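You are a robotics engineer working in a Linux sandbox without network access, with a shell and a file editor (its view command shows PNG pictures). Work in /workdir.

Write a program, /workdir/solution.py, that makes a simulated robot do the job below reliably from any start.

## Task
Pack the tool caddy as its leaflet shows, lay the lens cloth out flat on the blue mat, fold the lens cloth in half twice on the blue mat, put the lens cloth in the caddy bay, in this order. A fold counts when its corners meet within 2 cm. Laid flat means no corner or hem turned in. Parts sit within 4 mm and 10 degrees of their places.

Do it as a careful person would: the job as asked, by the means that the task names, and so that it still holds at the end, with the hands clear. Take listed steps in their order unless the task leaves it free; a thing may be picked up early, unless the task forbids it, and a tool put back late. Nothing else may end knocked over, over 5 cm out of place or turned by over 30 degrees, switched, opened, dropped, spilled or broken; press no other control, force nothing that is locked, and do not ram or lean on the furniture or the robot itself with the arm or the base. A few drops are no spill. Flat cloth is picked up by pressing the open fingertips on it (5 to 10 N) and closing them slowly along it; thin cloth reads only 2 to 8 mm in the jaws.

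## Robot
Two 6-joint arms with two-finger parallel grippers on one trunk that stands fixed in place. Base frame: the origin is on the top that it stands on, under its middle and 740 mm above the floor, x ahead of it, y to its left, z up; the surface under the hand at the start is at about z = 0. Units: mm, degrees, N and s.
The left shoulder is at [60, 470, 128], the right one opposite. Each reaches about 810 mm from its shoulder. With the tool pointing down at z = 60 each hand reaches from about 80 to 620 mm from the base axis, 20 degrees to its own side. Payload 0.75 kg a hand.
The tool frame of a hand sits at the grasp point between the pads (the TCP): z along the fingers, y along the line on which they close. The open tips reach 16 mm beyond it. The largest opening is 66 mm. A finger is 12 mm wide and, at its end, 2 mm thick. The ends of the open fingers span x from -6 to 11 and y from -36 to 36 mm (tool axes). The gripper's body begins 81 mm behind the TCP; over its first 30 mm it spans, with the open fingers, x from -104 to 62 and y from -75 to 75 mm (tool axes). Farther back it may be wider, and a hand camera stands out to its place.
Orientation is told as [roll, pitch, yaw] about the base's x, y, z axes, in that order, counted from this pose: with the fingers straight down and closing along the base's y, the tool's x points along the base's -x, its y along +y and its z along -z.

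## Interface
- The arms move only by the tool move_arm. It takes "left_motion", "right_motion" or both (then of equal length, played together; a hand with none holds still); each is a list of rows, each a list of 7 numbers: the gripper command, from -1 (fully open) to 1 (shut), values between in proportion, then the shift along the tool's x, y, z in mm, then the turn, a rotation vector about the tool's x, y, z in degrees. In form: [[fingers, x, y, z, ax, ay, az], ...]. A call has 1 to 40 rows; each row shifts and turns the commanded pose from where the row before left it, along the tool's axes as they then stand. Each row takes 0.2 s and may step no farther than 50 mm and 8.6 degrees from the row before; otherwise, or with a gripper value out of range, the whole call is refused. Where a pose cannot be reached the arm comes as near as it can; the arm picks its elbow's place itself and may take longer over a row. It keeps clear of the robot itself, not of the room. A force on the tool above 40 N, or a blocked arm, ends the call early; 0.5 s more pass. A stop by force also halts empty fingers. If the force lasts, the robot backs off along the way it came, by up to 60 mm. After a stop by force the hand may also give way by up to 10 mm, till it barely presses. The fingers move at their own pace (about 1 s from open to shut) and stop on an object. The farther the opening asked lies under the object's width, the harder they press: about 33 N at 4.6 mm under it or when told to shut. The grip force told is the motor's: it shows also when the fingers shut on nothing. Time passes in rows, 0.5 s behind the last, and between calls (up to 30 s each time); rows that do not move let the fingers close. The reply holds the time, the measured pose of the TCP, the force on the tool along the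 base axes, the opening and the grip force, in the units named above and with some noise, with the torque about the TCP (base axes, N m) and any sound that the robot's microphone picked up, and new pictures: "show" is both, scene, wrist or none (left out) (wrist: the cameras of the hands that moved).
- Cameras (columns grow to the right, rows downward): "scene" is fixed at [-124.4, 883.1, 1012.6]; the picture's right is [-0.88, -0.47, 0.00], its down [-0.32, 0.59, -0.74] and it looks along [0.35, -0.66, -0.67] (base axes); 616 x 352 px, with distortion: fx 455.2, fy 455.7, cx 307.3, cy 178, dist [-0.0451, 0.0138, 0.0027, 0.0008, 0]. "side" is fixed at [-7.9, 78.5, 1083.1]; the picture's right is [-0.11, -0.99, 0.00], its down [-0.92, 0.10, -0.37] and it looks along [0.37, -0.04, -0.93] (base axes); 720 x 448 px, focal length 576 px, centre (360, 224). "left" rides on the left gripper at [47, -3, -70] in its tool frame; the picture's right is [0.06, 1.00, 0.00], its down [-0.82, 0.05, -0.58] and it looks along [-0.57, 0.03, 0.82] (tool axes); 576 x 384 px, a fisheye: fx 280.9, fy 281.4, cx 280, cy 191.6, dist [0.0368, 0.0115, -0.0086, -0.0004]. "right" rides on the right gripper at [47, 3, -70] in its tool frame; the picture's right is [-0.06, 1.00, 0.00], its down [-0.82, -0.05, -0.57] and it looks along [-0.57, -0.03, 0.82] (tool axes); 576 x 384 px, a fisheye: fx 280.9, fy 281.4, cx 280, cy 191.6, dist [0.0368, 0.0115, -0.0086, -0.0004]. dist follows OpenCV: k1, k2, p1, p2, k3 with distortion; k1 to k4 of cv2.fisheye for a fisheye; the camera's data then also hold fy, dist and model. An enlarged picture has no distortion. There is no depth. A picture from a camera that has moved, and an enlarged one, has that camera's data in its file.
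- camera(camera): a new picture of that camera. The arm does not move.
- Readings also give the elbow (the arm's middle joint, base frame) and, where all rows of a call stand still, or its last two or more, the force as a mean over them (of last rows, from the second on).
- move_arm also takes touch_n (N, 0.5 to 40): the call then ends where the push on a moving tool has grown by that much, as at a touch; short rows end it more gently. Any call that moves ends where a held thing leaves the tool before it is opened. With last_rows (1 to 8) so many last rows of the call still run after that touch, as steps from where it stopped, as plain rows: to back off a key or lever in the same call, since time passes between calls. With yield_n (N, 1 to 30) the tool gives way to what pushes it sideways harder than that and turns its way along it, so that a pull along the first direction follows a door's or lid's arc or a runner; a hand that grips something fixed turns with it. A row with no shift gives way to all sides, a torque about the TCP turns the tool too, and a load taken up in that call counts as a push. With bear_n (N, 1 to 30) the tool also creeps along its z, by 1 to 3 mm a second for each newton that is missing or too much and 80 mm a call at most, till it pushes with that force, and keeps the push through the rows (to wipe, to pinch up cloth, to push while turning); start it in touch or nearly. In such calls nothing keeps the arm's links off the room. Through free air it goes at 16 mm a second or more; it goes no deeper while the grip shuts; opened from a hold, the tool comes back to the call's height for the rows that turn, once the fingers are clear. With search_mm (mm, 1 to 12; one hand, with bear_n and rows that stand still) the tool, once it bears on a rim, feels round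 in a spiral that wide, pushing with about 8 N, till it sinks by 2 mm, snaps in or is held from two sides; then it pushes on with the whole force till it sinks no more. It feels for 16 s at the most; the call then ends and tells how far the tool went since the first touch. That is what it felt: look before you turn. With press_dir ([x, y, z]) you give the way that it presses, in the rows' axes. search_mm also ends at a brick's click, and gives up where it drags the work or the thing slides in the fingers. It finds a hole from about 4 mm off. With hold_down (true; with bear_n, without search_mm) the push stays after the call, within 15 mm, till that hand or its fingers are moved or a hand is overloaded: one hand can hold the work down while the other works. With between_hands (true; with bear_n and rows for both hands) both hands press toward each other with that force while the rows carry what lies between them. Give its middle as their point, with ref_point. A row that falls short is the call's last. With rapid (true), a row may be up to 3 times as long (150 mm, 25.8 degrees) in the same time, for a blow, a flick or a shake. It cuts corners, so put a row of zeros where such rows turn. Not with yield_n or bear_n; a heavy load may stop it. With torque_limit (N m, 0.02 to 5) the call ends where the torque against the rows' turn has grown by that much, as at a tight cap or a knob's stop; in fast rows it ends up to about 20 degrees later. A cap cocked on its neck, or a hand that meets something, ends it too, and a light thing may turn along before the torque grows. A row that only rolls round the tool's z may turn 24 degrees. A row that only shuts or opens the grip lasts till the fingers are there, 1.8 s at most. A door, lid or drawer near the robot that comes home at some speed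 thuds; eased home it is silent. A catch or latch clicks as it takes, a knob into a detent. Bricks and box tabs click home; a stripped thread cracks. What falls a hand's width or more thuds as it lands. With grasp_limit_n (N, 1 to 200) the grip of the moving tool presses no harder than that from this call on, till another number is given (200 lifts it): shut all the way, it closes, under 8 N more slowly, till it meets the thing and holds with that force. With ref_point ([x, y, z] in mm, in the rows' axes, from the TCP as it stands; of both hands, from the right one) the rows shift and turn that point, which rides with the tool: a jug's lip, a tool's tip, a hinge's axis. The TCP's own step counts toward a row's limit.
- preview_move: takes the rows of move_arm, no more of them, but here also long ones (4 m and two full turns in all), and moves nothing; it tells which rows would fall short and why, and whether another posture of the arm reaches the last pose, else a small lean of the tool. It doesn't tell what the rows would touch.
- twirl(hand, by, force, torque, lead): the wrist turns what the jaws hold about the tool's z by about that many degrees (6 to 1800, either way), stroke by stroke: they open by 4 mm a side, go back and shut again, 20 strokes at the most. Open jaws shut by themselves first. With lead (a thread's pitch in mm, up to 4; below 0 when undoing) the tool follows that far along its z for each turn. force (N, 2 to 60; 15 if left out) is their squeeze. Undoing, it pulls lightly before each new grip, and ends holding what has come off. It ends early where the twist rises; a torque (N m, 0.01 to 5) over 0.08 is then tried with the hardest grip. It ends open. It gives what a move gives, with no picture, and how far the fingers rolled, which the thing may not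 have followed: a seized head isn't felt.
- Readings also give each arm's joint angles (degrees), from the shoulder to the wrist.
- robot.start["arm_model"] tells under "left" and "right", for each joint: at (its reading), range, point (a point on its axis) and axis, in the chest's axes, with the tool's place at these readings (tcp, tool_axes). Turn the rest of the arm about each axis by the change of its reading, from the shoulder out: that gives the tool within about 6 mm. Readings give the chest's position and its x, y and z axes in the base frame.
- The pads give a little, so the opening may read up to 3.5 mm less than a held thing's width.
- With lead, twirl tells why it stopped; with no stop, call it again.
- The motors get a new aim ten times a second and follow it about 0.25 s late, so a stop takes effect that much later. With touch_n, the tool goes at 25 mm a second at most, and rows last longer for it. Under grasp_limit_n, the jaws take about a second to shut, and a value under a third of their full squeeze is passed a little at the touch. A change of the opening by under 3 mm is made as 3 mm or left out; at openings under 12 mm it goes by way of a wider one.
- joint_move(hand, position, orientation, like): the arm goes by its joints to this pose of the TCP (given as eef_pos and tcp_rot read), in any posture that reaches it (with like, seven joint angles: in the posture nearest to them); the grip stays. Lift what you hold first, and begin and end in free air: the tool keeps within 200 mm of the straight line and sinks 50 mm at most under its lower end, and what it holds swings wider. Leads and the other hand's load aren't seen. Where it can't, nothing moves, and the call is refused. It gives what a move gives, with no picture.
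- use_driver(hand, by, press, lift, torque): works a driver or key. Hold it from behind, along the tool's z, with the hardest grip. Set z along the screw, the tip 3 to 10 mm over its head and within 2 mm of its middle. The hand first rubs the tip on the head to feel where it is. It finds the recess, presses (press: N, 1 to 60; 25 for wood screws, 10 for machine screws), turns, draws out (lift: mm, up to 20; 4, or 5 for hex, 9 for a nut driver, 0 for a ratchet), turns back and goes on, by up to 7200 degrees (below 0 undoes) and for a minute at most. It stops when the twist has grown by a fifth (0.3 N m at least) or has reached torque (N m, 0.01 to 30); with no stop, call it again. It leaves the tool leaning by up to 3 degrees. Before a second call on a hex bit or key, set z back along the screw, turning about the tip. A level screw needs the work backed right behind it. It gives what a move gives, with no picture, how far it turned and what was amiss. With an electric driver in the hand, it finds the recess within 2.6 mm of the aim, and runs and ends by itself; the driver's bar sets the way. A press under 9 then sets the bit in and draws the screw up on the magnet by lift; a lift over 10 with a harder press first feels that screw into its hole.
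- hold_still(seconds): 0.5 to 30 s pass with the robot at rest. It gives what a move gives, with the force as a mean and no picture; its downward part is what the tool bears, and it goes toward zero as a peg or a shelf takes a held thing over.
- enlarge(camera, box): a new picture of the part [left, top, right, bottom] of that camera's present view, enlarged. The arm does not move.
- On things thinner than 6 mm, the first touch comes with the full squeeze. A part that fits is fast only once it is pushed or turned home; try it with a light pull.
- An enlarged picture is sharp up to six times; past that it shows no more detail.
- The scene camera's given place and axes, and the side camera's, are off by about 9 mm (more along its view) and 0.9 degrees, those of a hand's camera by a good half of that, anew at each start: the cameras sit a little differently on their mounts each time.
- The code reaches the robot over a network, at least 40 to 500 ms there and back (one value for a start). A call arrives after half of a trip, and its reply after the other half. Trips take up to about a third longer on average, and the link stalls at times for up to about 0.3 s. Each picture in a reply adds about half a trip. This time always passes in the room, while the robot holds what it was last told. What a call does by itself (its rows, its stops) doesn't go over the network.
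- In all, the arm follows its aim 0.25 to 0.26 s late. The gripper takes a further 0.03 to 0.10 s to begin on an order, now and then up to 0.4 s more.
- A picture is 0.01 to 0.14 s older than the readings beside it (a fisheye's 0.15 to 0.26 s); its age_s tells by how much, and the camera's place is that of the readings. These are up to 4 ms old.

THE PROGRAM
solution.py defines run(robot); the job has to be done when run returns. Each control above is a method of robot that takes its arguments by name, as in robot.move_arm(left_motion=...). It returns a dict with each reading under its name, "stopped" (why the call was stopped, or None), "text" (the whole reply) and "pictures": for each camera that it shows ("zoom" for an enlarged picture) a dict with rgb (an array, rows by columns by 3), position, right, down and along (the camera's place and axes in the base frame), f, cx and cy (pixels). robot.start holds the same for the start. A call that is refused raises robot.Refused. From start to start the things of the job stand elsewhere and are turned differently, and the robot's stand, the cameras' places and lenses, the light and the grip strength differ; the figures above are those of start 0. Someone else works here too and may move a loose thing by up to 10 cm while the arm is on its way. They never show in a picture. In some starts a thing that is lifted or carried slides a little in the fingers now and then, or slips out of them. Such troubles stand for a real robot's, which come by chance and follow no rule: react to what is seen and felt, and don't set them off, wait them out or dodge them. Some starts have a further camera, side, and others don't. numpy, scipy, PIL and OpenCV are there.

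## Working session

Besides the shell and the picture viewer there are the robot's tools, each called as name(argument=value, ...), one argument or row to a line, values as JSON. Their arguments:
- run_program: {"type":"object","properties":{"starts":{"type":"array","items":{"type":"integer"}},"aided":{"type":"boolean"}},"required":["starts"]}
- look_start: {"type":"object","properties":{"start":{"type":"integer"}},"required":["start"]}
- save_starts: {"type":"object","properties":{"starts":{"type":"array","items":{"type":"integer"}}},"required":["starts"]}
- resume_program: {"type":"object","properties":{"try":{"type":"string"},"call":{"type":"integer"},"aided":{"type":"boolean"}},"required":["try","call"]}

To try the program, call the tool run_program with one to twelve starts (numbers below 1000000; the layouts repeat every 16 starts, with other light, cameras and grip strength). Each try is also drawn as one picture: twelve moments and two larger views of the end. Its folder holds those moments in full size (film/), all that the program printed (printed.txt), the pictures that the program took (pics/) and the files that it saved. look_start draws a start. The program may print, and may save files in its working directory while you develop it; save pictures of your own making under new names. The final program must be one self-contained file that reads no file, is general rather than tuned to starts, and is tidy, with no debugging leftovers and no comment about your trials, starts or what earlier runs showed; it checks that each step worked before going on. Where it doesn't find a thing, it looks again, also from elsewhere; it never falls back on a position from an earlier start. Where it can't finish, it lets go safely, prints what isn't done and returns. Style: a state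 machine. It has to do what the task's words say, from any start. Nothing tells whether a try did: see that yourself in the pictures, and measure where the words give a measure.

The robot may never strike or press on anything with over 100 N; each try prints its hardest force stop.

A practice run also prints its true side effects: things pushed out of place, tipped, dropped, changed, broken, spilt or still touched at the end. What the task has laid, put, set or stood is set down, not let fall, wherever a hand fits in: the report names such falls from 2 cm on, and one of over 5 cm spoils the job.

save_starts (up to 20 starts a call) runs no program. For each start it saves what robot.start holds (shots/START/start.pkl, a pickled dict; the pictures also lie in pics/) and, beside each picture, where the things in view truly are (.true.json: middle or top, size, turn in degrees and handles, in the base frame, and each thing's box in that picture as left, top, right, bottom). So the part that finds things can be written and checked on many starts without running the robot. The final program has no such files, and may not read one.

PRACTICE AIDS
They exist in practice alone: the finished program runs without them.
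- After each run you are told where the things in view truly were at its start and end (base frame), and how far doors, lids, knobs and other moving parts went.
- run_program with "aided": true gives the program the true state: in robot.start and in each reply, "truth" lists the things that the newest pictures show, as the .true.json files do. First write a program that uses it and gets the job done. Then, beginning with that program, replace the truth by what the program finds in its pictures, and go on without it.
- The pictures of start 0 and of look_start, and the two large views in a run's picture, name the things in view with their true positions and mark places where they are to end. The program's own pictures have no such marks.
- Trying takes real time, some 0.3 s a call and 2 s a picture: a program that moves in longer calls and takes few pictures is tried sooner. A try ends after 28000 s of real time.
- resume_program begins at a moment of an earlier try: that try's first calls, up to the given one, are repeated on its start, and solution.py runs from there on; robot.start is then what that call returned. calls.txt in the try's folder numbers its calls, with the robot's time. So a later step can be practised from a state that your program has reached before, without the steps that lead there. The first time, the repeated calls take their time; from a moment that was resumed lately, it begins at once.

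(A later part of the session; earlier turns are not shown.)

View /workdir/tmp/a.png

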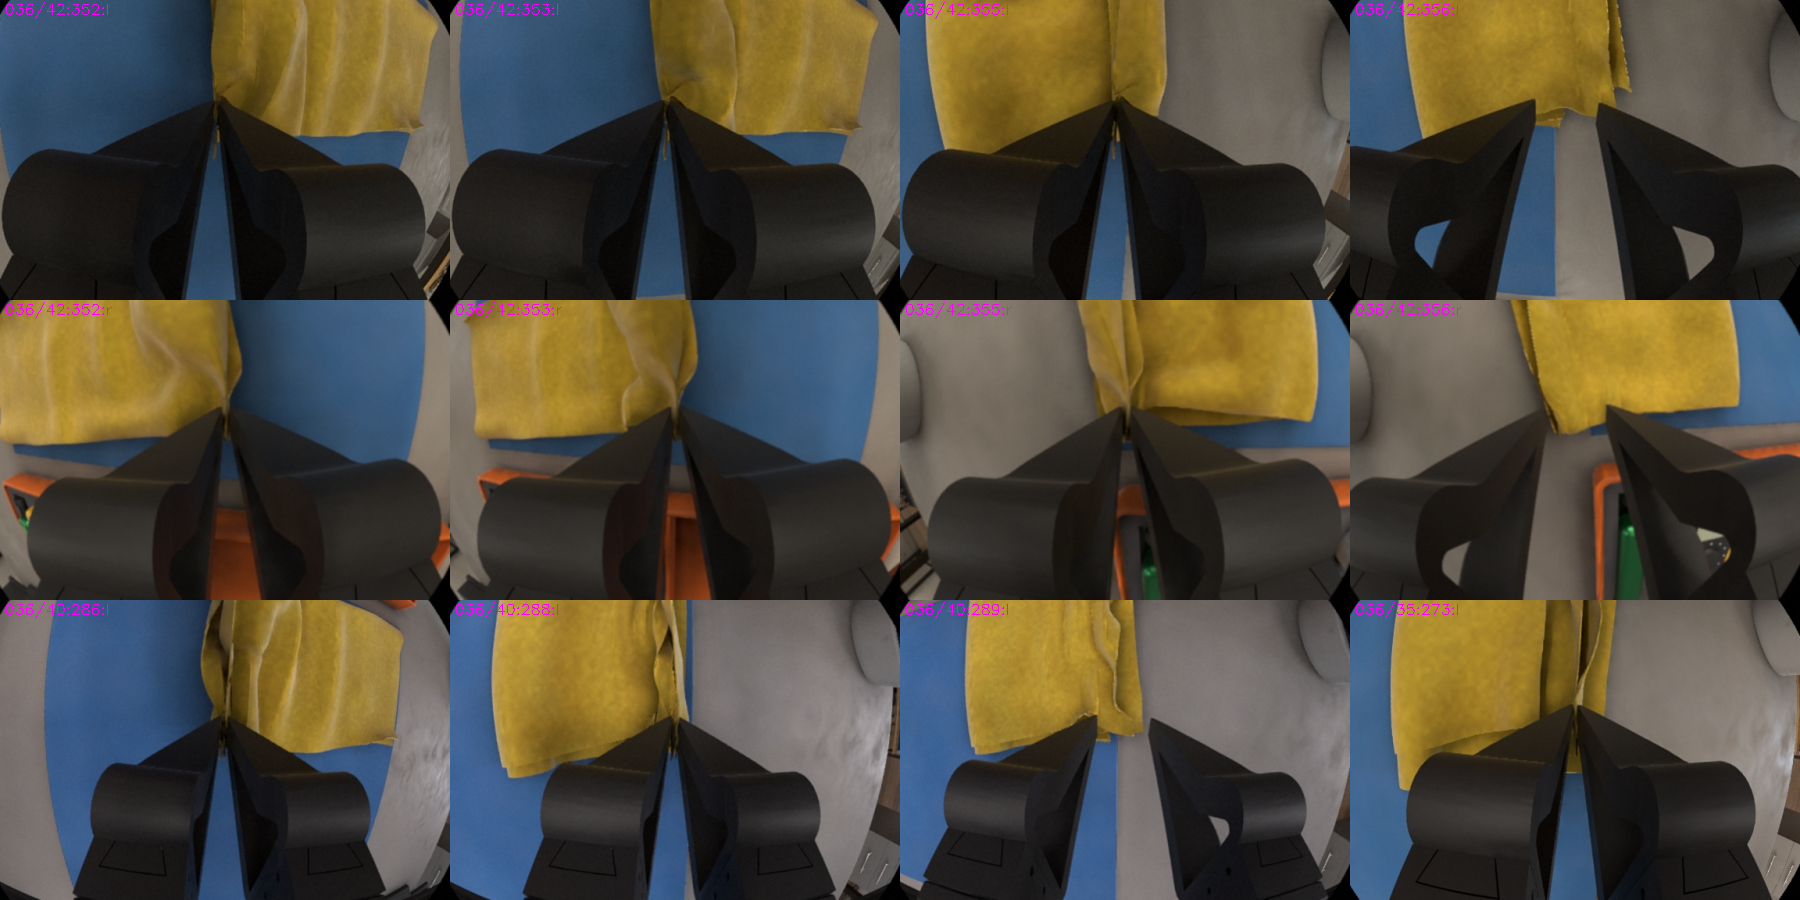

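```bash
cd /workdir; wc -l src/*.py dev/*.py; cat src/j_cloth.py
```

```text
   206 src/a_geometry.py
   216 src/b_vision.py
   450 src/c_robot.py
   231 src/d_fixtures.py
   178 src/e_parts.py
   111 src/f_workplace.py
   450 src/g_packing.py
   111 src/h_outline.py
   301 src/i_hands.py
   366 src/j_cloth.py
    26 src/k_main.py
    50 dev/cal1.py
    21 dev/cl1.py
   102 dev/cl10.py
    15 dev/cl2.py
    23 dev/cl3.py
    26 dev/cl4.py
    63 dev/cl5.py
    77 dev/cl6.py
    81 dev/cl7.py
    84 dev/cl8.py
    20 dev/cl9.py
    58 dev/cloth.py
    22 dev/e4b.py
    35 dev/exp.py
     1 dev/from.py
    84 dev/full.py
     1 dev/layouts.py
    48 dev/log.py
     2 dev/p1.py
    28 dev/packlog.py
    80 dev/plan.py
    10 dev/probe.py
    39 dev/x1.py
    76 dev/x2.py
    72 dev/x3.py
     5 dev/x4.py
    15 dev/x5.py
     9 dev/x6.py
     4 dev/x7.py
  3797 total


# ---------------------------------------------------------------- the cloth

def joined(*parts):
    """Tracks made of the given pieces, one after the other."""
    return {arm: [station for part in parts for station in part[arm]] for arm in parts[0]}


def last(tracks):
    return {arm: track[-1] for arm, track in tracks.items()}


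def corner_pinch(outline, point, way, side, floor, stub=5):
    """The pinch nearest to a corner at which both fingertips come down on the cloth."""
    offsets = grid(np.arange(stub, 60, 2), np.arange(11, 60, 2))
    outer = apply(upright(*point[:2], way, floor), level(offsets * (1, side), 0))
    amiss = np.maximum(3.5 - outline.depth(outer), 0) + np.maximum(7 - outline.depth(outer + 32 * along(way)), 0)
    best = (offsets.sum(1) + 20 * amiss).argmin()
    pinch = Pinch(outer[best] + 32 * along(way), way, 32.0, stub + 32, side)
    pinch.depth, pinch.aside = pinch.margins(outline)
    return pinch


class Cloth:
    """The states that lay the cloth out on the mat, fold it twice, and put it in the bay."""

    NEAR_HEM, RIGHT_HEM, FOLDED_HEM = -142.0, -135.0, -25.0     # places on the mat
    HANGING = np.array([145.0, 250.0])      # x and z of the hands while the cloth hangs clear of the caddy
    FETCHED_HEM = -55.0     # heading of the left hem when the cloth lies between the caddy and the arm's foot
    # How far ahead of the free corners, and to their left, a hem is laid: it springs back, and the carry draws it back.
    FIRST_OVERSHOOT, SECOND_OVERSHOOT = (8.0, 4.0), (12.0, 2.0)

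    def __init__(self, place, packing):
        self.place, self.packing = place, packing
        self.left, self.right = place.left, place.right
        self.hands = self.outline = self.pinches = None
        self.tries = Counter()

    def attempt(self, what, most, complaint):
        self.tries[what] += 1
        if self.tries[what] > most:
            raise Failed(complaint)

    def on_mat(self, x, y, z=MAT_TOP):
        return apply(self.place.mat, (x, y, z))

    @property
    def ahead(self):
        """Heading of the mat's sides that run away from the robot."""
        return yaw_of(self.place.mat)

    # ------------------------------------------------------------ looking

    def trace(self, pictures, middle, reach, height, cell=1.25):
        solids = [self.packing.fixed[-1]] + self.packing.bodies() if height < BAY_FLOOR else self.packing.bodies()
        return Outline(pictures, middle, reach, height, solids, cell)

    def overview(self, middle, height, size=CLOTH, enough=0.98):
        """Looks at the cloth from above with the nearer hand, until all of its outline has been seen."""
        place = self.place
        on_mat = middle[1] > place.caddy[1, 3] + CADDY_HALF[1]
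        arm = self.left if on_mat else self.right
        place.make_room(arm, middle)
        arm.set_opening(WIDEST)
        pictures = []
        for distance, ahead in ((170 + size, -28), (130 + size, -18), (80 + size, -8), (50 + size, 6)):
            poses = [gaze(middle, distance, self.ahead + yaw, ahead, slant=30) for yaw in (0, 90, -90, 180)]
            for pose in sorted(poses, key=lambda pose: abs(arm.twist(pose) - arm.joints[5])):
                if not arm.reaches(pose) or hand_gap(pose, WIDEST, place.furniture) < 20:
                    continue
                picture = place.view(arm, pose)
                if on_mat:
                    yellow = blurred(picture.colours["yellow"], 3)
                    place.locator.mat(picture, lambda points: sample(yellow, picture.project(points)) > 0.05)
                pictures.append(picture)
                self.outline = self.trace(pictures, middle, size / 2 + 110, height)
                if self.outline.area > 4000 and (self.outline.in_view > enough or len(pictures) > 3):
                    return self.outline
        raise Failed("the cloth is not where it was put")

    # ------------------------------------------------------------ taking hold

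    def take(self):
        """Makes the pinches, each a little deeper if it misses. Tells whether all hands hold the cloth."""
        hands = self.hands
        for number in range(3):
            empty = {arm: pinch for arm, pinch in self.pinches.items() if arm not in hands.holding}
            if not empty:
                break
            pictures = hands.reach({arm: pinch.station(lift=HOVER) for arm, pinch in empty.items()})
            for arm, pinch in empty.items():
                close = self.trace([pictures[arm]], pinch.anchor, 90, self.outline.height)
                pinch = pinch.deeper(4 * (number > 0)).fitted(close)
                if pinch is None:
                    return False
                empty[arm] = self.pinches[arm] = pinch
            hands.pinch(empty)
        return len(hands.holding) == len(self.pinches)

    def put_back(self):
        """Lets the cloth go where it was taken."""
        self.hands.lead({arm: [pinch.station(1.0, 6), pinch.station(0.0, 6), pinch.station(0.0, HOVER)]
                         for arm, pinch in self.pinches.items()}, 12)
        self.hands.withdraw()

    @property
    def pinching(self):
        return {arm: pinch.stations for arm, pinch in self.pinches.items()}

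    # ------------------------------------------------------------ laying out

    def find(self):
        """Looks over the table for the cloth."""
        place = self.place
        beside_mat = block((-200, 200), (MAT_HALF + 15, 500), (0, 12), 500).placed(place.mat)
        walls = [solid.placed(place.caddy) for solid in ROUND_BAY]
        self.hands = Hands(place, place.furniture + walls + [beside_mat], self.packing.bodies())
        self.right.set_opening(WIDEST)
        pictures = []
        for (x, y), yaw, ahead in self.packing.SURVEY[2:]:
            pictures.append(place.view(self.right, gaze((x, y, 0), 330, yaw, ahead)))
            outline = self.trace(pictures, (350, place.right_edge + 350), 420, LAYER, cell=4.0)
            if outline.area > 12000 and outline.in_view > 0.6:
                self.overview(outline.middle, LAYER, enough=0.9)
                return self.fetch
        raise Failed("the cloth was not found")

    def fetch(self):
        """Slides the cloth by its left hem round the arm's foot, until the left hand reaches that hem's near corner."""
        self.attempt("fetch", 4, "the cloth could not be brought within reach of both hands")
        place, hands, arm = self.place, self.hands, self.right
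        foot = arm.shoulder * (1, 1, 0)
        corner = self.outline.corner(-25, -1)
        spots = (np.array([length, -22, 0]) for length in range(45, 200, 5))
        spot = next(spot for spot in spots if np.linalg.norm(apply(corner.pose, spot) - foot) > 190 + 10 * self.tries["fetch"])
        gate = apply(place.caddy, (-CADDY_HALF[0], -CADDY_HALF[1], 0))
        y = self.left.shoulder[1] - 637
        goal = upright(gate[0] - max(50, (y - gate[1] + 12) / np.tan(np.radians(-self.FETCHED_HEM))), y, self.FETCHED_HEM, LAYER)
        start, entry = apply(corner.pose, spot), apply(goal, spot + (95, -12, 0))
        between = (start + entry) / 2 - foot
        route = [(start, yaw_of(corner.pose)), (apply(goal, spot), self.FETCHED_HEM)]
        if start[1] < entry[1]:
            route[1:1] = [(foot + between * max(1, 195 / np.linalg.norm(between)), (route[0][1] + self.FETCHED_HEM) / 2),
                          (entry, self.FETCHED_HEM)]
        track = [Station(at_height(point, LAYER), way, opening=44, firm=True) for point, way in route]
        if hands.plan({arm: track}) is None:
            raise Failed("the cloth's hem is out of reach")
        hands.slide(arm, track)
        self.overview(apply(goal, (130, -30, 0)), LAYER, enough=0.6)
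        return self.lift

    def laying(self, gap):
        """Tracks that hang the cloth in front of the mat, tracks that lay it on the mat, and the pinches' places there."""
        hang, lay, ends = {}, {}, {}
        for arm, pinch in self.pinches.items():
            across = self.RIGHT_HEM + CLOTH / 2 + np.sign(arm.shoulder[1]) * gap / 2
            end = self.on_mat(self.NEAR_HEM + CLOTH - pinch.depth - 9, across, MAT_TOP + LAYER / 2)
            ends[arm] = replace(pinch, anchor=end, way=self.ahead + 180)
            x, z = self.HANGING
            steps_on = ((x, z), (x + 50, z - 45), (x + 140, 140), (end[0] - 60, 70), (end[0] - 15, 34), (end[0] + 9, 20))
            track = [Station(np.array([x, end[1], z]), self.ahead + 180) for x, z in steps_on]
            hang[arm], lay[arm] = track[:1], track[1:]
        return hang, lay, ends

    def lift(self):
        """Takes the left hem by its corners and lets the cloth hang."""
        self.attempt("lift", 5, "the cloth could not be laid out flat")
        hands, outline = self.hands, self.outline
        corners = {self.left: outline.corner(self.FETCHED_HEM - 85, 1), self.right: outline.corner(self.FETCHED_HEM - 70, -1)}
        facing = {self.left: 1, self.right: -1}
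        for skews in sorted(itertools.product((0, -20, 20), repeat=2), key=np.linalg.norm):
            self.pinches = {arm: corner_pinch(outline, corner.point, yaw_of(corner.pose) + skew, corner.side, LAYER / 2, 9)
                            for (arm, corner), skew in zip(corners.items(), skews)}
            gap = min(np.linalg.norm(np.subtract(*(pinch.anchor for pinch in self.pinches.values()))), CLOTH - 22) - 4
            rising = {arm: [Station(at_height(pinch.anchor + (5, 15, 0), 70), pinch.way),
                            Station(np.array([self.HANGING[0] + 20, self.left.shoulder[1] - 660, self.HANGING[1]])
                                    + np.sign(arm.shoulder[1]) * gap / 2 * along(100), 190, most_lean=24)]
                      for arm, pinch in self.pinches.items()}
            if hands.plan(joined(self.pinching, rising), sides=facing) is not None:
                break
        else:
            return self.fetch
        if not self.take():
            self.put_back()
            self.overview(outline.middle, outline.height, enough=0.6)
            return self.lift
        hands.lead(rising, 26, look=True)
        hang, lay, ends = self.laying(gap)
        if hands.plan(joined(hang, lay, {arm: [end.station(1.0), end.station()] for arm, end in ends.items()}),
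                      sides=facing) is None:
            raise Failed("the mat is out of reach")
        hands.lead(hang, 26)
        return self.lay

    def lay(self):
        """Draws the held hem straight, and lays the cloth out on the mat."""
        hands = self.hands
        wanted = gap = np.linalg.norm(self.left.tip - self.right.tip)
        while wanted < CLOTH - 14 and wanted - gap < 4:
            wanted += 8
            hands.lead(self.laying(wanted)[0], shifts={arm: np.zeros(3) for arm in self.pinches})
            gap = np.linalg.norm(self.left.tip - self.right.tip)
        hang, lay, ends = self.laying(min(gap - 3, CLOTH - 20))
        hands.lead(joined(hang, lay), 22, look=True)
        hands.spread(ends)
        hands.withdraw()
        return self.inspect

    def inspect(self):
        """Checks that the cloth lies flat: it covers its whole square, right into the corners."""
        outline = self.overview(self.on_mat(self.NEAR_HEM + CLOTH / 2, self.RIGHT_HEM + CLOTH / 2), MAT_TOP + LAYER / 2)
        self.shape = square, half = outline.rectangle((CLOTH / 2 + 1, CLOTH / 2 + 1))
        rim = apply(square, level(np.vstack([rectangle(half, 4.0)[0], grid((-1, 1), (-1, 1)) * half]), 0))
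        self.flaw = rim[outline.depth(rim).argmin()]
        self.lacking = -float(outline.depth(self.flaw))
        if self.lacking < (11 if self.tries["smooth"] < 4 else 16) and outline.area > 0.96 * CLOTH ** 2:
            return self.fold_once
        return self.smooth

    def smooth(self):
        """Draws the hem out where it falls short of the square, or strokes a turned corner open."""
        self.attempt("smooth", 7, "the cloth could not be laid out flat")
        outline, square = self.outline, self.shape[0]
        edge = outline.points[np.linalg.norm(outline.points - self.flaw, axis=1).argmin()]
        x, y = np.sign(apply(inverse(square), self.flaw)[:2])
        corner = outline.corner(yaw_of(square) + 90 * (1 + x), x * y, edge)
        blunt = corner is not None and corner.missing > 6 and np.linalg.norm(corner.point - self.flaw) < 25
        if blunt and corner.missing < 22 and self.tries["smooth"] % 2:
            self.hands.smooth(Stroke(at_height(corner.point, MAT_TOP), heading(corner.point - edge), 1))
        else:
            spots = edge + level(grid(span(30, 2), span(30, 2)), 0)
            cost = np.linalg.norm(spots - edge, axis=1) + 10 * np.maximum(9 - outline.depth(spots), 0)
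            self.hands.nudge(spots[cost.argmin()], (self.flaw - edge) * (1 + 2 / self.lacking))
        return self.inspect

    # ------------------------------------------------------------ folding

    def landing(self, pinches, corners, layers, overshoot):
        """Tracks that lay the pinched hem onto the free corners and let it go, and strokes that smooth its ends."""
        way = next(iter(pinches.values())).way
        way += wrap(heading(np.subtract(*corners.values())) + 90 - way, 180)
        width = np.linalg.norm(np.subtract(*(pinch.anchor for pinch in pinches.values())))
        width += sum(abs(pinch.aside) for pinch in pinches.values())
        hem = upright(*np.mean(list(corners.values()), 0)[:2], way) @ upright(*overshoot)
        low, roll = 7 + 2 * layers, 3 * layers
        steps_on = ((-90, 85, roll, 0), (-58, 64, roll, 0), (-20, low + 19, roll, 0), (0, low, roll, 0),
                    (12, low, 0, 22), (18, low + 4, 0, 26), (18, HOVER, 0, 26))
        tracks, strokes = {}, []
        for arm, pinch in pinches.items():
            across, held = pinch.aside - np.sign(pinch.aside) * width / 2, pinch.depth + pinch.draw / 2
            tracks[arm] = [Station(apply(hem, (ahead - held, across, z)), way, *fingers) for ahead, z, *fingers in steps_on]
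            strokes.append(Stroke(apply(hem, (0, across, MAT_TOP)), way, layers))
        return tracks, strokes

    def lay_on(self, corners, layers, overshoot):
        """Lays the hem that the hands carry onto the free corners, and smooths it there."""
        hands = self.hands
        tracks, strokes = self.landing(self.pinches, corners, layers, overshoot)
        hands.lead({arm: track[2:4] for arm, track in tracks.items()}, 14, look=True)
        hands.lead({arm: track[4:] for arm, track in tracks.items()}, 8, look=True)
        hands.withdraw()
        for stroke in strokes:
            hands.smooth(stroke)
        hands.withdraw()

    def fold_once(self):
        """Takes the right hem by its corners, draws the cloth toward the caddy, and folds it over to the left."""
        self.attempt("fold once", 4, "the cloth could not be folded")
        hands, outline = self.hands, self.outline
        way = yaw_of(outline.rectangle((CLOTH / 2, CLOTH / 2))[0]) + 90
        choices = []
        for arms in itertools.permutations((self.left, self.right)):
            pinches, free, pull = {}, {}, {}
            for arm, side in zip(arms, (-1, 1)):
                pinch = pinches[arm] = Pinch.at_edge(at_height(outline.corner(way, side).point, MAT_TOP), way, 28, 12 * side, 1.5)
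                corner = outline.corner(way + 180, -side).point
                drag = along(way) * ((self.on_mat(0, self.FOLDED_HEM) - corner) @ along(self.ahead + 90))
                free[arm] = corner + drag
                places = (pinch.anchor - 10 * along(way), 55), (pinch.anchor + drag + 22 * along(way), 90)
                pull[arm] = [Station(at_height(point, z), way) for point, z in places]
            tracks = joined({arm: pinch.stations for arm, pinch in pinches.items()}, pull,
                            self.landing(pinches, free, 2, (20, 0))[0])
            choices.append((tracks, pinches, free, pull))
        number = hands.plan(*(choice[0] for choice in choices))
        if number is None:
            raise Failed("the cloth's hem is out of reach")
        _, self.pinches, self.under, pull = choices[number]
        if not self.take():
            self.put_back()
            return self.inspect
        over = self.landing(self.pinches, self.under, 2, self.FIRST_OVERSHOOT)[0]
        hands.lead(joined(pull, {arm: track[:2] for arm, track in over.items()}), 16, look=True)
        for arm, pinch in self.pinches.items():
            close = self.trace([self.place.look(arm)], self.under[arm], 100, outline.height)
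            seen = close.corner(way + 180, -np.sign(pinch.aside), self.under[arm])
            if seen is not None and seen.missing < 8 and np.linalg.norm(seen.point - self.under[arm]) < 40:
                self.under[arm] = seen.point
        self.lay_on(self.under, 2, self.FIRST_OVERSHOOT)
        return self.check_first_fold

    def check_first_fold(self):
        outline = self.overview(self.on_mat(self.NEAR_HEM + CLOTH / 2, self.FOLDED_HEM - CLOTH / 4), MAT_TOP + LAYER)
        self.shape = outline.rectangle((CLOTH / 2, CLOTH / 4), give=10)
        return self.fold_twice

    def fold_twice(self):
        """Takes both layers at the far end and folds them over to the near end."""
        self.attempt("fold twice", 4, "the cloth could not be folded a second time")
        hands, outline = self.hands, self.outline
        way = yaw_of(self.shape[0]) + 180
        self.pinches, self.under, rising = {}, {}, {}
        for arm, depth, aside, stack, draw in ((self.left, 25, 18, 4.0, 7), (self.right, 28, -12, 2.7, 0)):
            corner = at_height(outline.corner(way, np.sign(aside)).point, MAT_TOP)
            pinch = self.pinches[arm] = Pinch.at_edge(corner, way, depth, aside, stack, draw)
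            self.under[arm] = outline.corner(way + 180, -np.sign(aside)).point
            rising[arm] = [Station(at_height(pinch.anchor + ahead * along(way), z), way, 10) for ahead, z in ((22, 40), (60, 74))]
        over = self.landing(self.pinches, self.under, 4, self.SECOND_OVERSHOOT)[0]
        if hands.plan(joined(self.pinching, rising, over)) is None:
            raise Failed("the folded cloth's far end is out of reach")
        if not self.take():
            self.put_back()
            return self.check_first_fold
        hands.lead({arm: track[:1] for arm, track in rising.items()}, 16, look=True)
        hands.lead(joined({arm: track[1:] for arm, track in rising.items()}, {arm: track[:2] for arm, track in over.items()}), 16)
        self.lay_on(self.under, 4, self.SECOND_OVERSHOOT)
        return self.check_second_fold

    def check_second_fold(self):
        middle = self.on_mat(self.NEAR_HEM + CLOTH / 4, self.FOLDED_HEM - CLOTH / 4)
        self.shape = self.overview(middle, MAT_TOP + 2 * LAYER, CLOTH / 2).rectangle((CLOTH / 4, CLOTH / 4), give=10)
        return self.stow

    # ------------------------------------------------------------ putting away

    def stow(self):
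        """Takes the packet by its last fold, which holds all layers, and draws it over the caddy's wall into the bay."""
        self.attempt("stow", 4, "the cloth could not be put in the bay")
        place, hands, arm = self.place, self.hands, self.right
        packet, _ = self.shape
        way = yaw_of(packet) + 180
        spine = self.outline.edge(packet[:3, 3], packet[:3, 0])
        pinch = Pinch.at_edge(at_height(spine, MAT_TOP), way, 14, 0, 6.5)
        self.pinches = {arm: pinch}
        wall = apply(place.caddy, (BAY_MIDDLE[0], CADDY_HALF[1], 0))
        end = apply(place.caddy, (BAY_MIDDLE[0], -52, 0))
        route = ((pinch.anchor + (65, -8, 0), 5, 22), (wall + (-12, 69, 0), 18, 30), (wall + (26, 24, 0), 34, 46),
                 (wall + (28, -26, 0), 56, 52), (wall + (15, -86, 0), 79, 46), (end + (8, 35, 0), 87, 34), (end, 92, 18))
        drag = {arm: [Station(at_height(point, z), way - turned, 18, most_lean=max(0, 45 - turned / 2))
                      for point, turned, z in route]}
        letting_go = {arm: [replace(drag[arm][-1], opening=26), replace(drag[arm][-1], point=at_height(end, 70), opening=26)]}
        if hands.plan(joined(self.pinching, {arm: drag[arm][:-2]})) is None:
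            raise Failed("the folded cloth is out of reach")
        place.park(self.left)
        if not self.take():
            self.put_back()
            return self.check_second_fold
        hands.lead(drag, 15, look=True)
        hands.lead(letting_go, 15)
        hands.withdraw()
        return self.check_bay

    def check_bay(self):
        self.overview(apply(self.place.caddy, (*BAY_MIDDLE, 0)), BAY_FLOOR + 2 * LAYER, CLOTH / 2)
        self.place.park(self.right)
        return None
```

```bash
cd /workdir; cat src/i_hands.py; cat dev/full.py; cat src/k_main.py
```

```text
# ---------------------------------------------------------------- handling the cloth

def along(angle):
    """Level unit vector of a heading."""
    return about_z(angle)[:, 0]


def at_height(point, height):
    return np.array([point[0], point[1], height], float)


@dataclass
class Station:
    """A place for the middle of the fingertips, and the height of their lowest corner."""

    point: np.ndarray
    way: float                  # heading of the line on which the fingers close
    roll: float = 0.0           # of the fingers toward that heading
    opening: float = 0.0
    firm: bool = False          # the hand may not tilt any further to get there
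    most_lean: float = 90.0
    lean_cost: float = 1.0


@dataclass
class Hold:
    """How a hand holds the cloth: to which side of the closing line its camera looks, and its lean that way."""

    arm: Arm
    side: int
    lean: float

    def pose(self, station):
        yaw = station.way + 90 * self.side
        outward = unit(((station.point - self.arm.shoulder) @ about_z(yaw))[:2])
        lean = np.clip(self.lean, -station.most_lean, station.most_lean)
        for extra in range(0, 1 if station.firm else 41, 2):
            pose = fingers_at(station.point, yaw, lean + 0.6 * extra * outward[0],
                              extra * outward[1] - self.side * station.roll, station.opening)
            if self.arm.at_ease(pose):
                break
        return pose


@dataclass
class Pinch:
    """The inner finger presses on the cloth and stays; the outer one sweeps the cloth up against it."""

    anchor: np.ndarray          # under the inner finger, at the height of the outer one
    way: float                  # heading from the outer finger to the inner one
    width: float
    depth: float                # of the anchor from the cloth's edge
    aside: float = 0.0          # how far to the left of a corner it lies, if it is near one
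    stack: float = 0.0          # how much higher the inner finger lies
    draw: float = 0.0           # how far the inner finger first draws the upper layer back from the edge

    @classmethod
    def at_edge(cls, point, way, depth, aside, stack, draw=0.0):
        """The pinch that begins with the outer finger beside the cloth, so that it gathers all layers."""
        return cls(point + about_z(way) @ (depth, aside, 0), way, depth + draw + 9 + 3 * (not aside), depth, aside, stack, draw)

    def margins(self, outline):
        """The depth and the place aside that this pinch has on an outline."""
        inward, left = along(self.way), along(self.way + 90)
        depth = (self.anchor - outline.edge(self.anchor, -inward)) @ inward
        if not self.aside:
            return np.array([depth, 0.0])
        middle = self.anchor - inward * min(self.width, depth) / 2
        return np.array([depth, (middle - outline.edge(middle, -np.sign(self.aside) * left)) @ left])

    def fitted(self, outline):
        """The same pinch on a new outline; None if the cloth is no longer about there."""
        pinch = replace(self, anchor=self.anchor + np.sign(self.aside) * 8 * along(self.way + 90))
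        for _ in range(3):
            if outline.depth(pinch.anchor) < 0:
                return None
            shift = (self.depth, self.aside) - pinch.margins(outline)
            pinch = replace(pinch, anchor=pinch.anchor + about_z(self.way)[:, :2] @ shift)
        return pinch if np.linalg.norm(pinch.anchor - self.anchor) < 25 else None

    def station(self, share=0.0, lift=0.0):
        """The fingers when they have closed by a share of the way."""
        width = self.width * (1 - share)
        slope = self.stack / max(width, 15.0)
        middle = self.anchor - along(self.way) * width / 2 * np.sqrt(1 - slope ** 2)
        return Station(middle + lift * UP, self.way, np.degrees(np.arcsin(slope)), width, firm=True,
                       lean_cost=8 if self.draw else 1)

    def shifted(self, inward):
        return replace(self, anchor=self.anchor + inward * along(self.way))

    @property
    def closing(self):
        """The stations from the first touch until the fingers are shut."""
        drawing = [self.shifted(by).station() for by in np.arange(0, self.draw, 2.5)]
        shares = np.linspace(0, 1, int(self.width / 4.5) + 1)
        return drawing + [self.shifted(self.draw).station(share) for share in shares]

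    @property
    def lifted(self):
        """The shut fingers just off the table."""
        return self.shifted(self.draw if self.stack else -self.width / 2).station(1.0, 16)

    @property
    def stations(self):
        return [self.station(), self.station(1.0), self.station(lift=HOVER)]

    def deeper(self, by):
        return replace(self.shifted(by), width=self.width + by, depth=self.depth + by)


@dataclass
class Stroke:
    """One fingertip holds the upper layer down; the other slides away from it and smooths that layer."""

    end: np.ndarray             # where the cloth's edge is to lie, at the height of what it lies on
    way: float
    layers: int

    def station(self, width, lift=0.0):
        slope = 0.3 * LAYER * self.layers / max(width, 20.0)
        middle = self.end + along(self.way) * (10 - WIDEST + width / 2) + (0.55 * LAYER * self.layers + lift) * UP
        return Station(middle, self.way, np.degrees(np.arcsin(slope)), width, firm=True)

    @property
    def stations(self):
        return [self.station(12, HOVER), self.station(12), self.station(WIDEST), self.station(WIDEST, HOVER)]


HOVER = 45.0


def arm_gap(first, second):
    """Least distance between two arms, each given as (arm, tool pose, opening)."""
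    forearms = []
    for arm, pose, _ in (first, second):
        joints = arm.calibration.joints(arm.side, pose)
        way = (about_z(joints[0]) @ about_y(joints[1] + joints[2]))[:, 2]
        forearms.append(pose[:3, 3] - HAND_LENGTH * pose[:3, 2] - np.linspace(0, FOREARM, 11)[:, None] * way)
    solids = [hand_solids(pose, opening) for _, pose, opening in (first, second)]
    return min(clearance(hand_points(*first[1:]), solids[1]), clearance(forearms[0], solids[1]) - 32,
               clearance(forearms[1], solids[0]) - 32,
               np.linalg.norm(forearms[0][:, None] - forearms[1], axis=2).min() - 64)


class Hands:
    """Plans and plays what one hand, or both together, do with the cloth.

    A track is a list of stations; the tracks of both hands are equally long.
    """

    def __init__(self, place, large, small):
        self.place, self.large, self.small = place, large, small
        self.holds = {}

    def _options(self, arm, track, sides):
        """The holds with which an arm reaches all of a track, with their cost and poses."""
        for side, lean in itertools.product(sides, span(40, 4)):
            hold, poses = Hold(arm, side, lean), []
            for station in track:
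                poses.append(hold.pose(station))
                if not arm.at_ease(poses[-1]):
                    break
            else:
                twists = [arm.twist(pose) for pose in poses]
                if np.abs(twists).max() < 163 and np.abs(np.diff(twists)).max() < 100:
                    tilt = max(180 - tilt_of(pose) for pose in poses)
                    yield track[0].lean_cost * lean ** 2 + tilt ** 2 / 2 + abs(twists[0]), hold, poses

    def _room(self, arm, track, poses):
        return min(min(hand_gap(pose, station.opening, self.large, self.small) + 6, arm.foot_gap(pose, station.opening),
                       apply(pose, HAND_POINTS)[:, 2].min() - 4) for station, pose in zip(track, poses))

    def plan(self, *choices, sides=None):
        """Chooses the easiest holds for any of some sets of tracks, and tells for which; None if there are none."""
        plans = [(sum(option[0] for option in options), number, options) for number, tracks in enumerate(choices)
                 for options in itertools.product(*(self._options(arm, track, (sides[arm],) if sides else (1, -1))
                                                    for arm, track in tracks.items()))]
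        plans.sort(key=lambda plan: plan[0])
        room = {}
        for margin in (18, 12, 7):
            for _, number, options in plans:
                tracks = choices[number]
                for _, hold, poses in options:
                    if id(hold) not in room:
                        room[id(hold)] = self._room(hold.arm, tracks[hold.arm], poses)
                if min(room[id(hold)] for _, hold, _ in options) < margin:
                    continue
                moments = zip(*([(hold.arm, pose, station.opening) for station, pose in zip(tracks[hold.arm], poses)]
                                for _, hold, poses in options))
                if len(options) == 1 or all(arm_gap(*moment) > margin for moment in moments):
                    self.holds = {hold.arm: hold for _, hold, _ in options}
                    return number
        return None

    def lead(self, tracks, pace=18.0, shifts=None, **options):
        """Leads the hands along their tracks; where they press on something, shifted, and one row to a station."""
        paths = {arm: [arm.pose] for arm in tracks}
        grips = {arm: [arm.grip] for arm in tracks}
        for stations in zip(*tracks.values()):
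            goals = {arm: (moved(self.holds[arm].pose(station), shifts[arm] if shifts else 0),
                           1 - 2 * station.opening / WIDEST) for arm, station in zip(tracks, stations)}
            count = 1 if shifts else max(max(len(arm.line(paths[arm][-1], pose, pace)), int(abs(grip - grips[arm][-1]) / 0.4))
                                         for arm, (pose, grip) in goals.items())
            for arm, (pose, grip) in goals.items():
                paths[arm] += arm.line(paths[arm][-1], pose, pace, count=count)
                grips[arm] += np.linspace(grips[arm][-1], grip, count + 1)[1:].tolist()
        return self.place.follow({arm: path[1:] for arm, path in paths.items()}, free=not shifts,
                                 grips={arm: values[1:] for arm, values in grips.items()}, **options)

    def reach(self, stations):
        """Brings the hands to stations above the cloth, and gives the picture of each."""
        for arm, station in stations.items():
            pose = self.holds[arm].pose(station)
            arm.set_opening(station.opening)
            if np.linalg.norm(step_between(arm.pose, pose)) > 100:
                back = unit((arm.shoulder - station.point) * (1, 1, 0)) * 50 * (len(stations) > 1)
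                self.place.travel(arm, arm.eased(moved(pose, back + 50 * UP)))
        self.lead({arm: [station] for arm, station in stations.items()}, 25, look=True)
        return {arm: self.place.look(arm) for arm in stations}

    def choose(self, track):
        """The nearest hand that can follow a track alone, with the other one out of its way; None if neither can."""
        place = self.place
        for arm in sorted((place.left, place.right), key=lambda arm: np.linalg.norm(arm.tip - track[0].point)):
            if self.plan({arm: track}) is not None:
                place.make_room(arm, track[0].point)
                return arm
        return None

    def slide(self, arm, track):
        """Presses the fingertips on the cloth, and draws it along with them."""
        self.reach({arm: replace(track[0], point=track[0].point + HOVER * UP)})
        self.lead({arm: [replace(track[0], point=track[0].point + 2 * UP)]}, 10)
        path = arm.through([self.holds[arm].pose(station) for station in track[1:]], 10)
        self.place.follow({arm: [arm.pose] * 6 + path}, free=False, look=True, bear_n=4, press_dir=(-arm.pose[2, :3]).tolist())
        arm.lose_aim()
        self.place.move(arm, raised(arm.pose, HOVER), pace=10, free=False)

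    def nudge(self, start, shift):
        """Draws a point of the upper layer along with shut fingers."""
        for shoulder in (self.place.left.shoulder, self.place.right.shoulder):
            track = [Station(point, heading(start - shoulder) + 90, firm=True) for point in (start, start + shift)]
            arm = self.choose(track)
            if arm:
                return self.slide(arm, track)

    def press(self, stations, force=9.0):
        """Presses the fingertips on the cloth. Gives the shift with which each hand's command keeps that up."""
        self.lead({arm: [replace(station, point=station.point + 6 * UP)] for arm, station in stations.items()}, 10)
        tracks = {arm: [station] for arm, station in stations.items()}
        self.lead(tracks, shifts={arm: -(1 + 3 / arm.stiffness) * UP for arm in stations})
        shifts = {arm: (arm.pose - self.holds[arm].pose(station))[:3, 3] - max(4.0, force / arm.stiffness) * UP
                  for arm, station in stations.items()}
        self.lead(tracks, shifts=shifts)
        return shifts

    def pinch(self, pinches):
        """Gathers the cloth between the fingers and lifts it a little."""
        shifts = self.press({arm: pinch.station() for arm, pinch in pinches.items()})
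        if any(pinch.stack for pinch in pinches.values()):
            count = max(len(pinch.closing) for pinch in pinches.values())
            self.lead({arm: ([pinch.station()] * count + pinch.closing)[-count:] for arm, pinch in pinches.items()},
                      shifts=shifts)
        else:
            self.place.grip(list(pinches), 0, rows=7)
        self.lead({arm: [pinch.lifted] for arm, pinch in pinches.items()}, 8, look=True)

    def spread(self, pinches):
        """Sets the gathered hem down, draws it out flat with the outer fingers, and pulls it straight."""
        shifts = self.press({arm: pinch.station(1.0) for arm, pinch in pinches.items()})
        taut = {arm: replace(pinch, anchor=pinch.anchor - np.sign(pinch.aside) * 6 * along(pinch.way + 90))
                for arm, pinch in pinches.items()}
        self.lead({arm: [pinch.station(share) for share in np.linspace(1, 0, 8)] + [taut[arm].station()]
                   for arm, pinch in pinches.items()}, shifts=shifts)
        self.lead({arm: [pinch.station(lift=HOVER)] for arm, pinch in pinches.items()}, 10, look=True)

    def smooth(self, stroke):
        """Plays a stroke, if a hand can get there."""
        arm = self.choose(stroke.stations)
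        if arm:
            self.reach({arm: stroke.station(12, HOVER)})
            shifts = self.press({arm: stroke.station(12)}, 6.0)
            self.lead({arm: [stroke.station(width) for width in np.linspace(12, WIDEST, 13)]}, shifts=shifts)
            self.lead({arm: [stroke.station(WIDEST, HOVER)]}, 8, look=True)

    @property
    def holding(self):
        """The hands that have cloth between their shut fingers."""
        return [arm for arm in self.holds if arm.grip > 0.9 and 0.9 < arm.opening < 6]

    def withdraw(self):
        """Lifts the hands and takes them apart."""
        paths = {}
        for arm in self.holds:
            up = arm.eased(raised(arm.pose, max(10.0, 120 - arm.pose[2, 3])))
            back = arm.eased(moved(up, unit((arm.shoulder - up[:3, 3]) * (1, 1, 0)) * 50 + 20 * UP))
            paths[arm] = arm.line(arm.pose, up, 0, count=4) + arm.line(up, back, 0, count=2)
        self.place.follow(paths)
def spy(cls,name,show):
    f=getattr(cls,name)
    def g(self,*a,**k):
        r=f(self,*a,**k)
        try: show(self,r,*a)
        except Exception: say('spy',name,traceback.format_exc()[-200:])
        return r
    g.__name__=name; setattr(cls,name,g)
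def ints(v): return ','.join('%d'%round(x) for x in np.ravel(v))
def true_cloth(w):
    for name,kw,r in LOG['robot'].calls[::-1][:3]:
        c=truth(r,'lens cloth')
        if c:
            maty=round((w.mat[1,3]-40)/50)*50+40; C=apply(w.mat@inverse(upright(370,maty)),np.array(c[0]['own_corners'],float))
            return C,c[0]['lies_open'],c[0]['top_z']
def cloth_line(w):
    t=true_cloth(w); return '' if t is None else ' '.join(ints(p) for p in t[0])+' open %.2f top %d'%t[1:]
def held_line(p,r,picture):
    g=p.grasp; say('    held in_hand',(inverse(PADS)@g.in_hand)[:3,3].round(1),g.in_hand[:3,2].round(3),'open',p.arm.opening,'off',p.offset.round(1))
    LOG['robot'].note('held',p.part.pocket,picture.tool,picture.camera,g.in_hand.copy())
spy(Packing,'see_held',held_line)
spy(Packing,'see_caddy',lambda p,r,*a:say('    caddy',r and (r.matches,round(r.share,2),r.change.round(1)),'bias',((p.bias@p.arm.pose)-p.arm.pose)[:3,3].round(1)))
spy(Packing,'observe',lambda p,r,*a:say('    seen',r,' '.join('%.2f'%q.score for q in p.loose)))
spy(Body,'settle',lambda b,r,arm,pose:say('    settle',r,(arm.pose-pose)[:3,3].round(1),step_between(arm.pose,pose)[3:].round(1)))
spy(Cloth,'overview',lambda c,o,*a:(say('  overview area %.3f in view %.2f'%(o.area/CLOTH**2,o.in_view),'| true',cloth_line(c.place)),LOG['robot'].note('outline',o.points.astype(np.float32),true_cloth(c.place))))
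spy(Pinch,'fitted',lambda q,r,*a:say('    fitted',r if r is None else (r.anchor-q.anchor)[:2].round(1),'G%.0f aside %.0f'%(q.depth,q.aside)))
spy(Cloth,'lay_on',lambda c,r,*a:say('    under',*[ints(p) for p in c.under.values()]))
spy(Hands,'plan',lambda h,r,*a:say('  plan',r,r is not None and [(x.arm.side[0],x.side,int(x.lean)) for x in h.holds.values()]))
spy(Hands,'press',lambda h,r,st,*a:say('    press',*['%s F%s off %s tilt %s'%(a.side[0],ints(a.force),(a.pose-h.holds[a].pose(s))[:3,3].round(1),step_between(h.holds[a].pose(s),a.pose)[3:5].round(1)) for a,s in st.items()]))
spy(Hands,'pinch',lambda h,r,ps:say('    pinch',*['%s at %s G%d o%.1f'%(a.side[0],ints(p.anchor),p.depth,a.opening) for a,p in ps.items()]))
def lead_line(h,r,tracks,*a):
    if 'pictures' in h.place.reply and h.place.reply['pictures'] or len(next(iter(tracks.values())))==1 and next(iter(tracks.values()))[0].point[2]>200:
        say('    lead',*['%s %s o%.1f F%s'%(a.side[0],ints(a.tip),a.opening,ints(a.force)) for a in tracks],'|',cloth_line(h.place) if h.place.reply['pictures'] else '')
spy(Hands,'lead',lead_line)
def drive(w,p,c,state):
    while state:
        name=state.__name__; owner=state.__self__; t0=time.process_time()
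        if owner is c or name=='choose': w.robot.note('state',name); snap(w)
        if owner is c: say('>>',name)
        try: state=state()
        except Failed as e:
            say('FAILED',e); print('FAILED',e)
            if owner is c and name=='smooth' and c.outline.area>0.88*CLOTH**2: state=c.fold_once; continue
            if owner is c: break
            w.grip([w.right],WIDEST); w.park(w.right); state=c.find; continue
        g=p.grasp; extra=''
        if owner is p:
            if name in('choose','approach') and g and p.part and p.part.pose is not None:
                T=g.tool(p.part.pose); extra=f'at {p.part.pose[:3,3].round(1)} yaw {yaw_of(T@frame(rotation=POINTING_DOWN)):.0f} lean {180-tilt_of(T):.0f} open {g.opening:.0f}'
            if name in('align','insert','sink'): extra=f'off {p.offset.round(1)} F {p.arm.force}'
            if name=='press_home': extra=f'proud {p.proud:.1f}'
            say(name,p.part and p.part.pocket,extra,'t=%d cpu=%.1f'%(w.reply['time_s'],time.process_time()-t0))
        else:
            if name=='inspect': extra='lacking %.1f at %s'%(c.lacking,ints(c.flaw))
            if name in('check_first_fold','check_second_fold'): extra='shape %s %.1f %s'%(ints(c.shape[0][:2,3]),yaw_of(c.shape[0]),(2*c.shape[1]).round(1))
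            say('<<',name,extra,'t=%d cpu=%.1f'%(w.reply['time_s'],time.process_time()-t0))
            if name in globals().get('STOP',()): break
    print({k if isinstance(k,str) else k[0]+'*':v for k,v in (p.tries+c.tries).items() if v>1},int(w.reply['time_s']))
def setup(robot):
    w=begin(robot); p=Packing(w,None); c=Cloth(w,p); p.then=c.find
    if 'FROM' in globals():
        for part in p.parts: part.packed,part.pose=True,w.caddy@part.seats()[0]
        c.hands=Hands(w,w.furniture+[s.placed(w.caddy) for s in ROUND_BAY]+[block((-200,200),(MAT_HALF+15,500),(0,12),500).placed(w.mat)],p.bodies())
    return w,p,c
def trial(robot):
    w,p,c=setup(robot); state=p.survey
    if 'FROM' in globals():
        state=getattr(c,FROM)
        if FROM=='lift': c.overview(c.on_mat(-20,-15),3)
        if FROM=='fold_twice': state=c.check_first_fold
    drive(w,p,c,state)
def why(h,r,*choices):
    if r is not None: return
    for tracks in choices:
        for arm,track in tracks.items():
            for side in (1,-1):
                out=[]
                for st in track:
                    ok=[(lean,Hold(arm,side,lean).pose(st)) for lean in span(40,4)]; ok=[(l,P) for l,P in ok if arm.at_ease(P) and abs(arm.twist(P))<163]
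                    good=[l for l,P in ok if h._room(arm,[st],[P])>7]
                    out.append('%d..%d'%(min(good),max(good)) if good else 'room' if ok else 'reach')
                say('  why',arm.side,side,' '.join(out))
            say('  why pts',' '.join(ints(st.point) for st in track))
spy(Hands,'plan',why)


# ---------------------------------------------------------------- the job

def let_go(place):
    """Opens the hands where they are, and lifts them clear."""
    for arm in (place.left, place.right):
        if arm.opening < WIDEST - 4:
            place.grip([arm], min(WIDEST, arm.opening + 14))
        place.move(arm, arm.eased(raised(arm.pose, max(0.0, 150 - arm.pose[2, 3]))), pace=12)


def run(robot):
    place = Workplace(robot)
    packing = Packing(place, then=lambda: cloth.find)
    cloth = Cloth(place, packing)
    try:
        place.get_ready()
        state = packing.survey
        while state:
            state = state()
    except (Failed, robot.Refused) as trouble:
        let_go(place)
        print(f"Not done: {trouble}.")
    else:
        print("The caddy is packed, and the folded cloth lies in its bay.")
```

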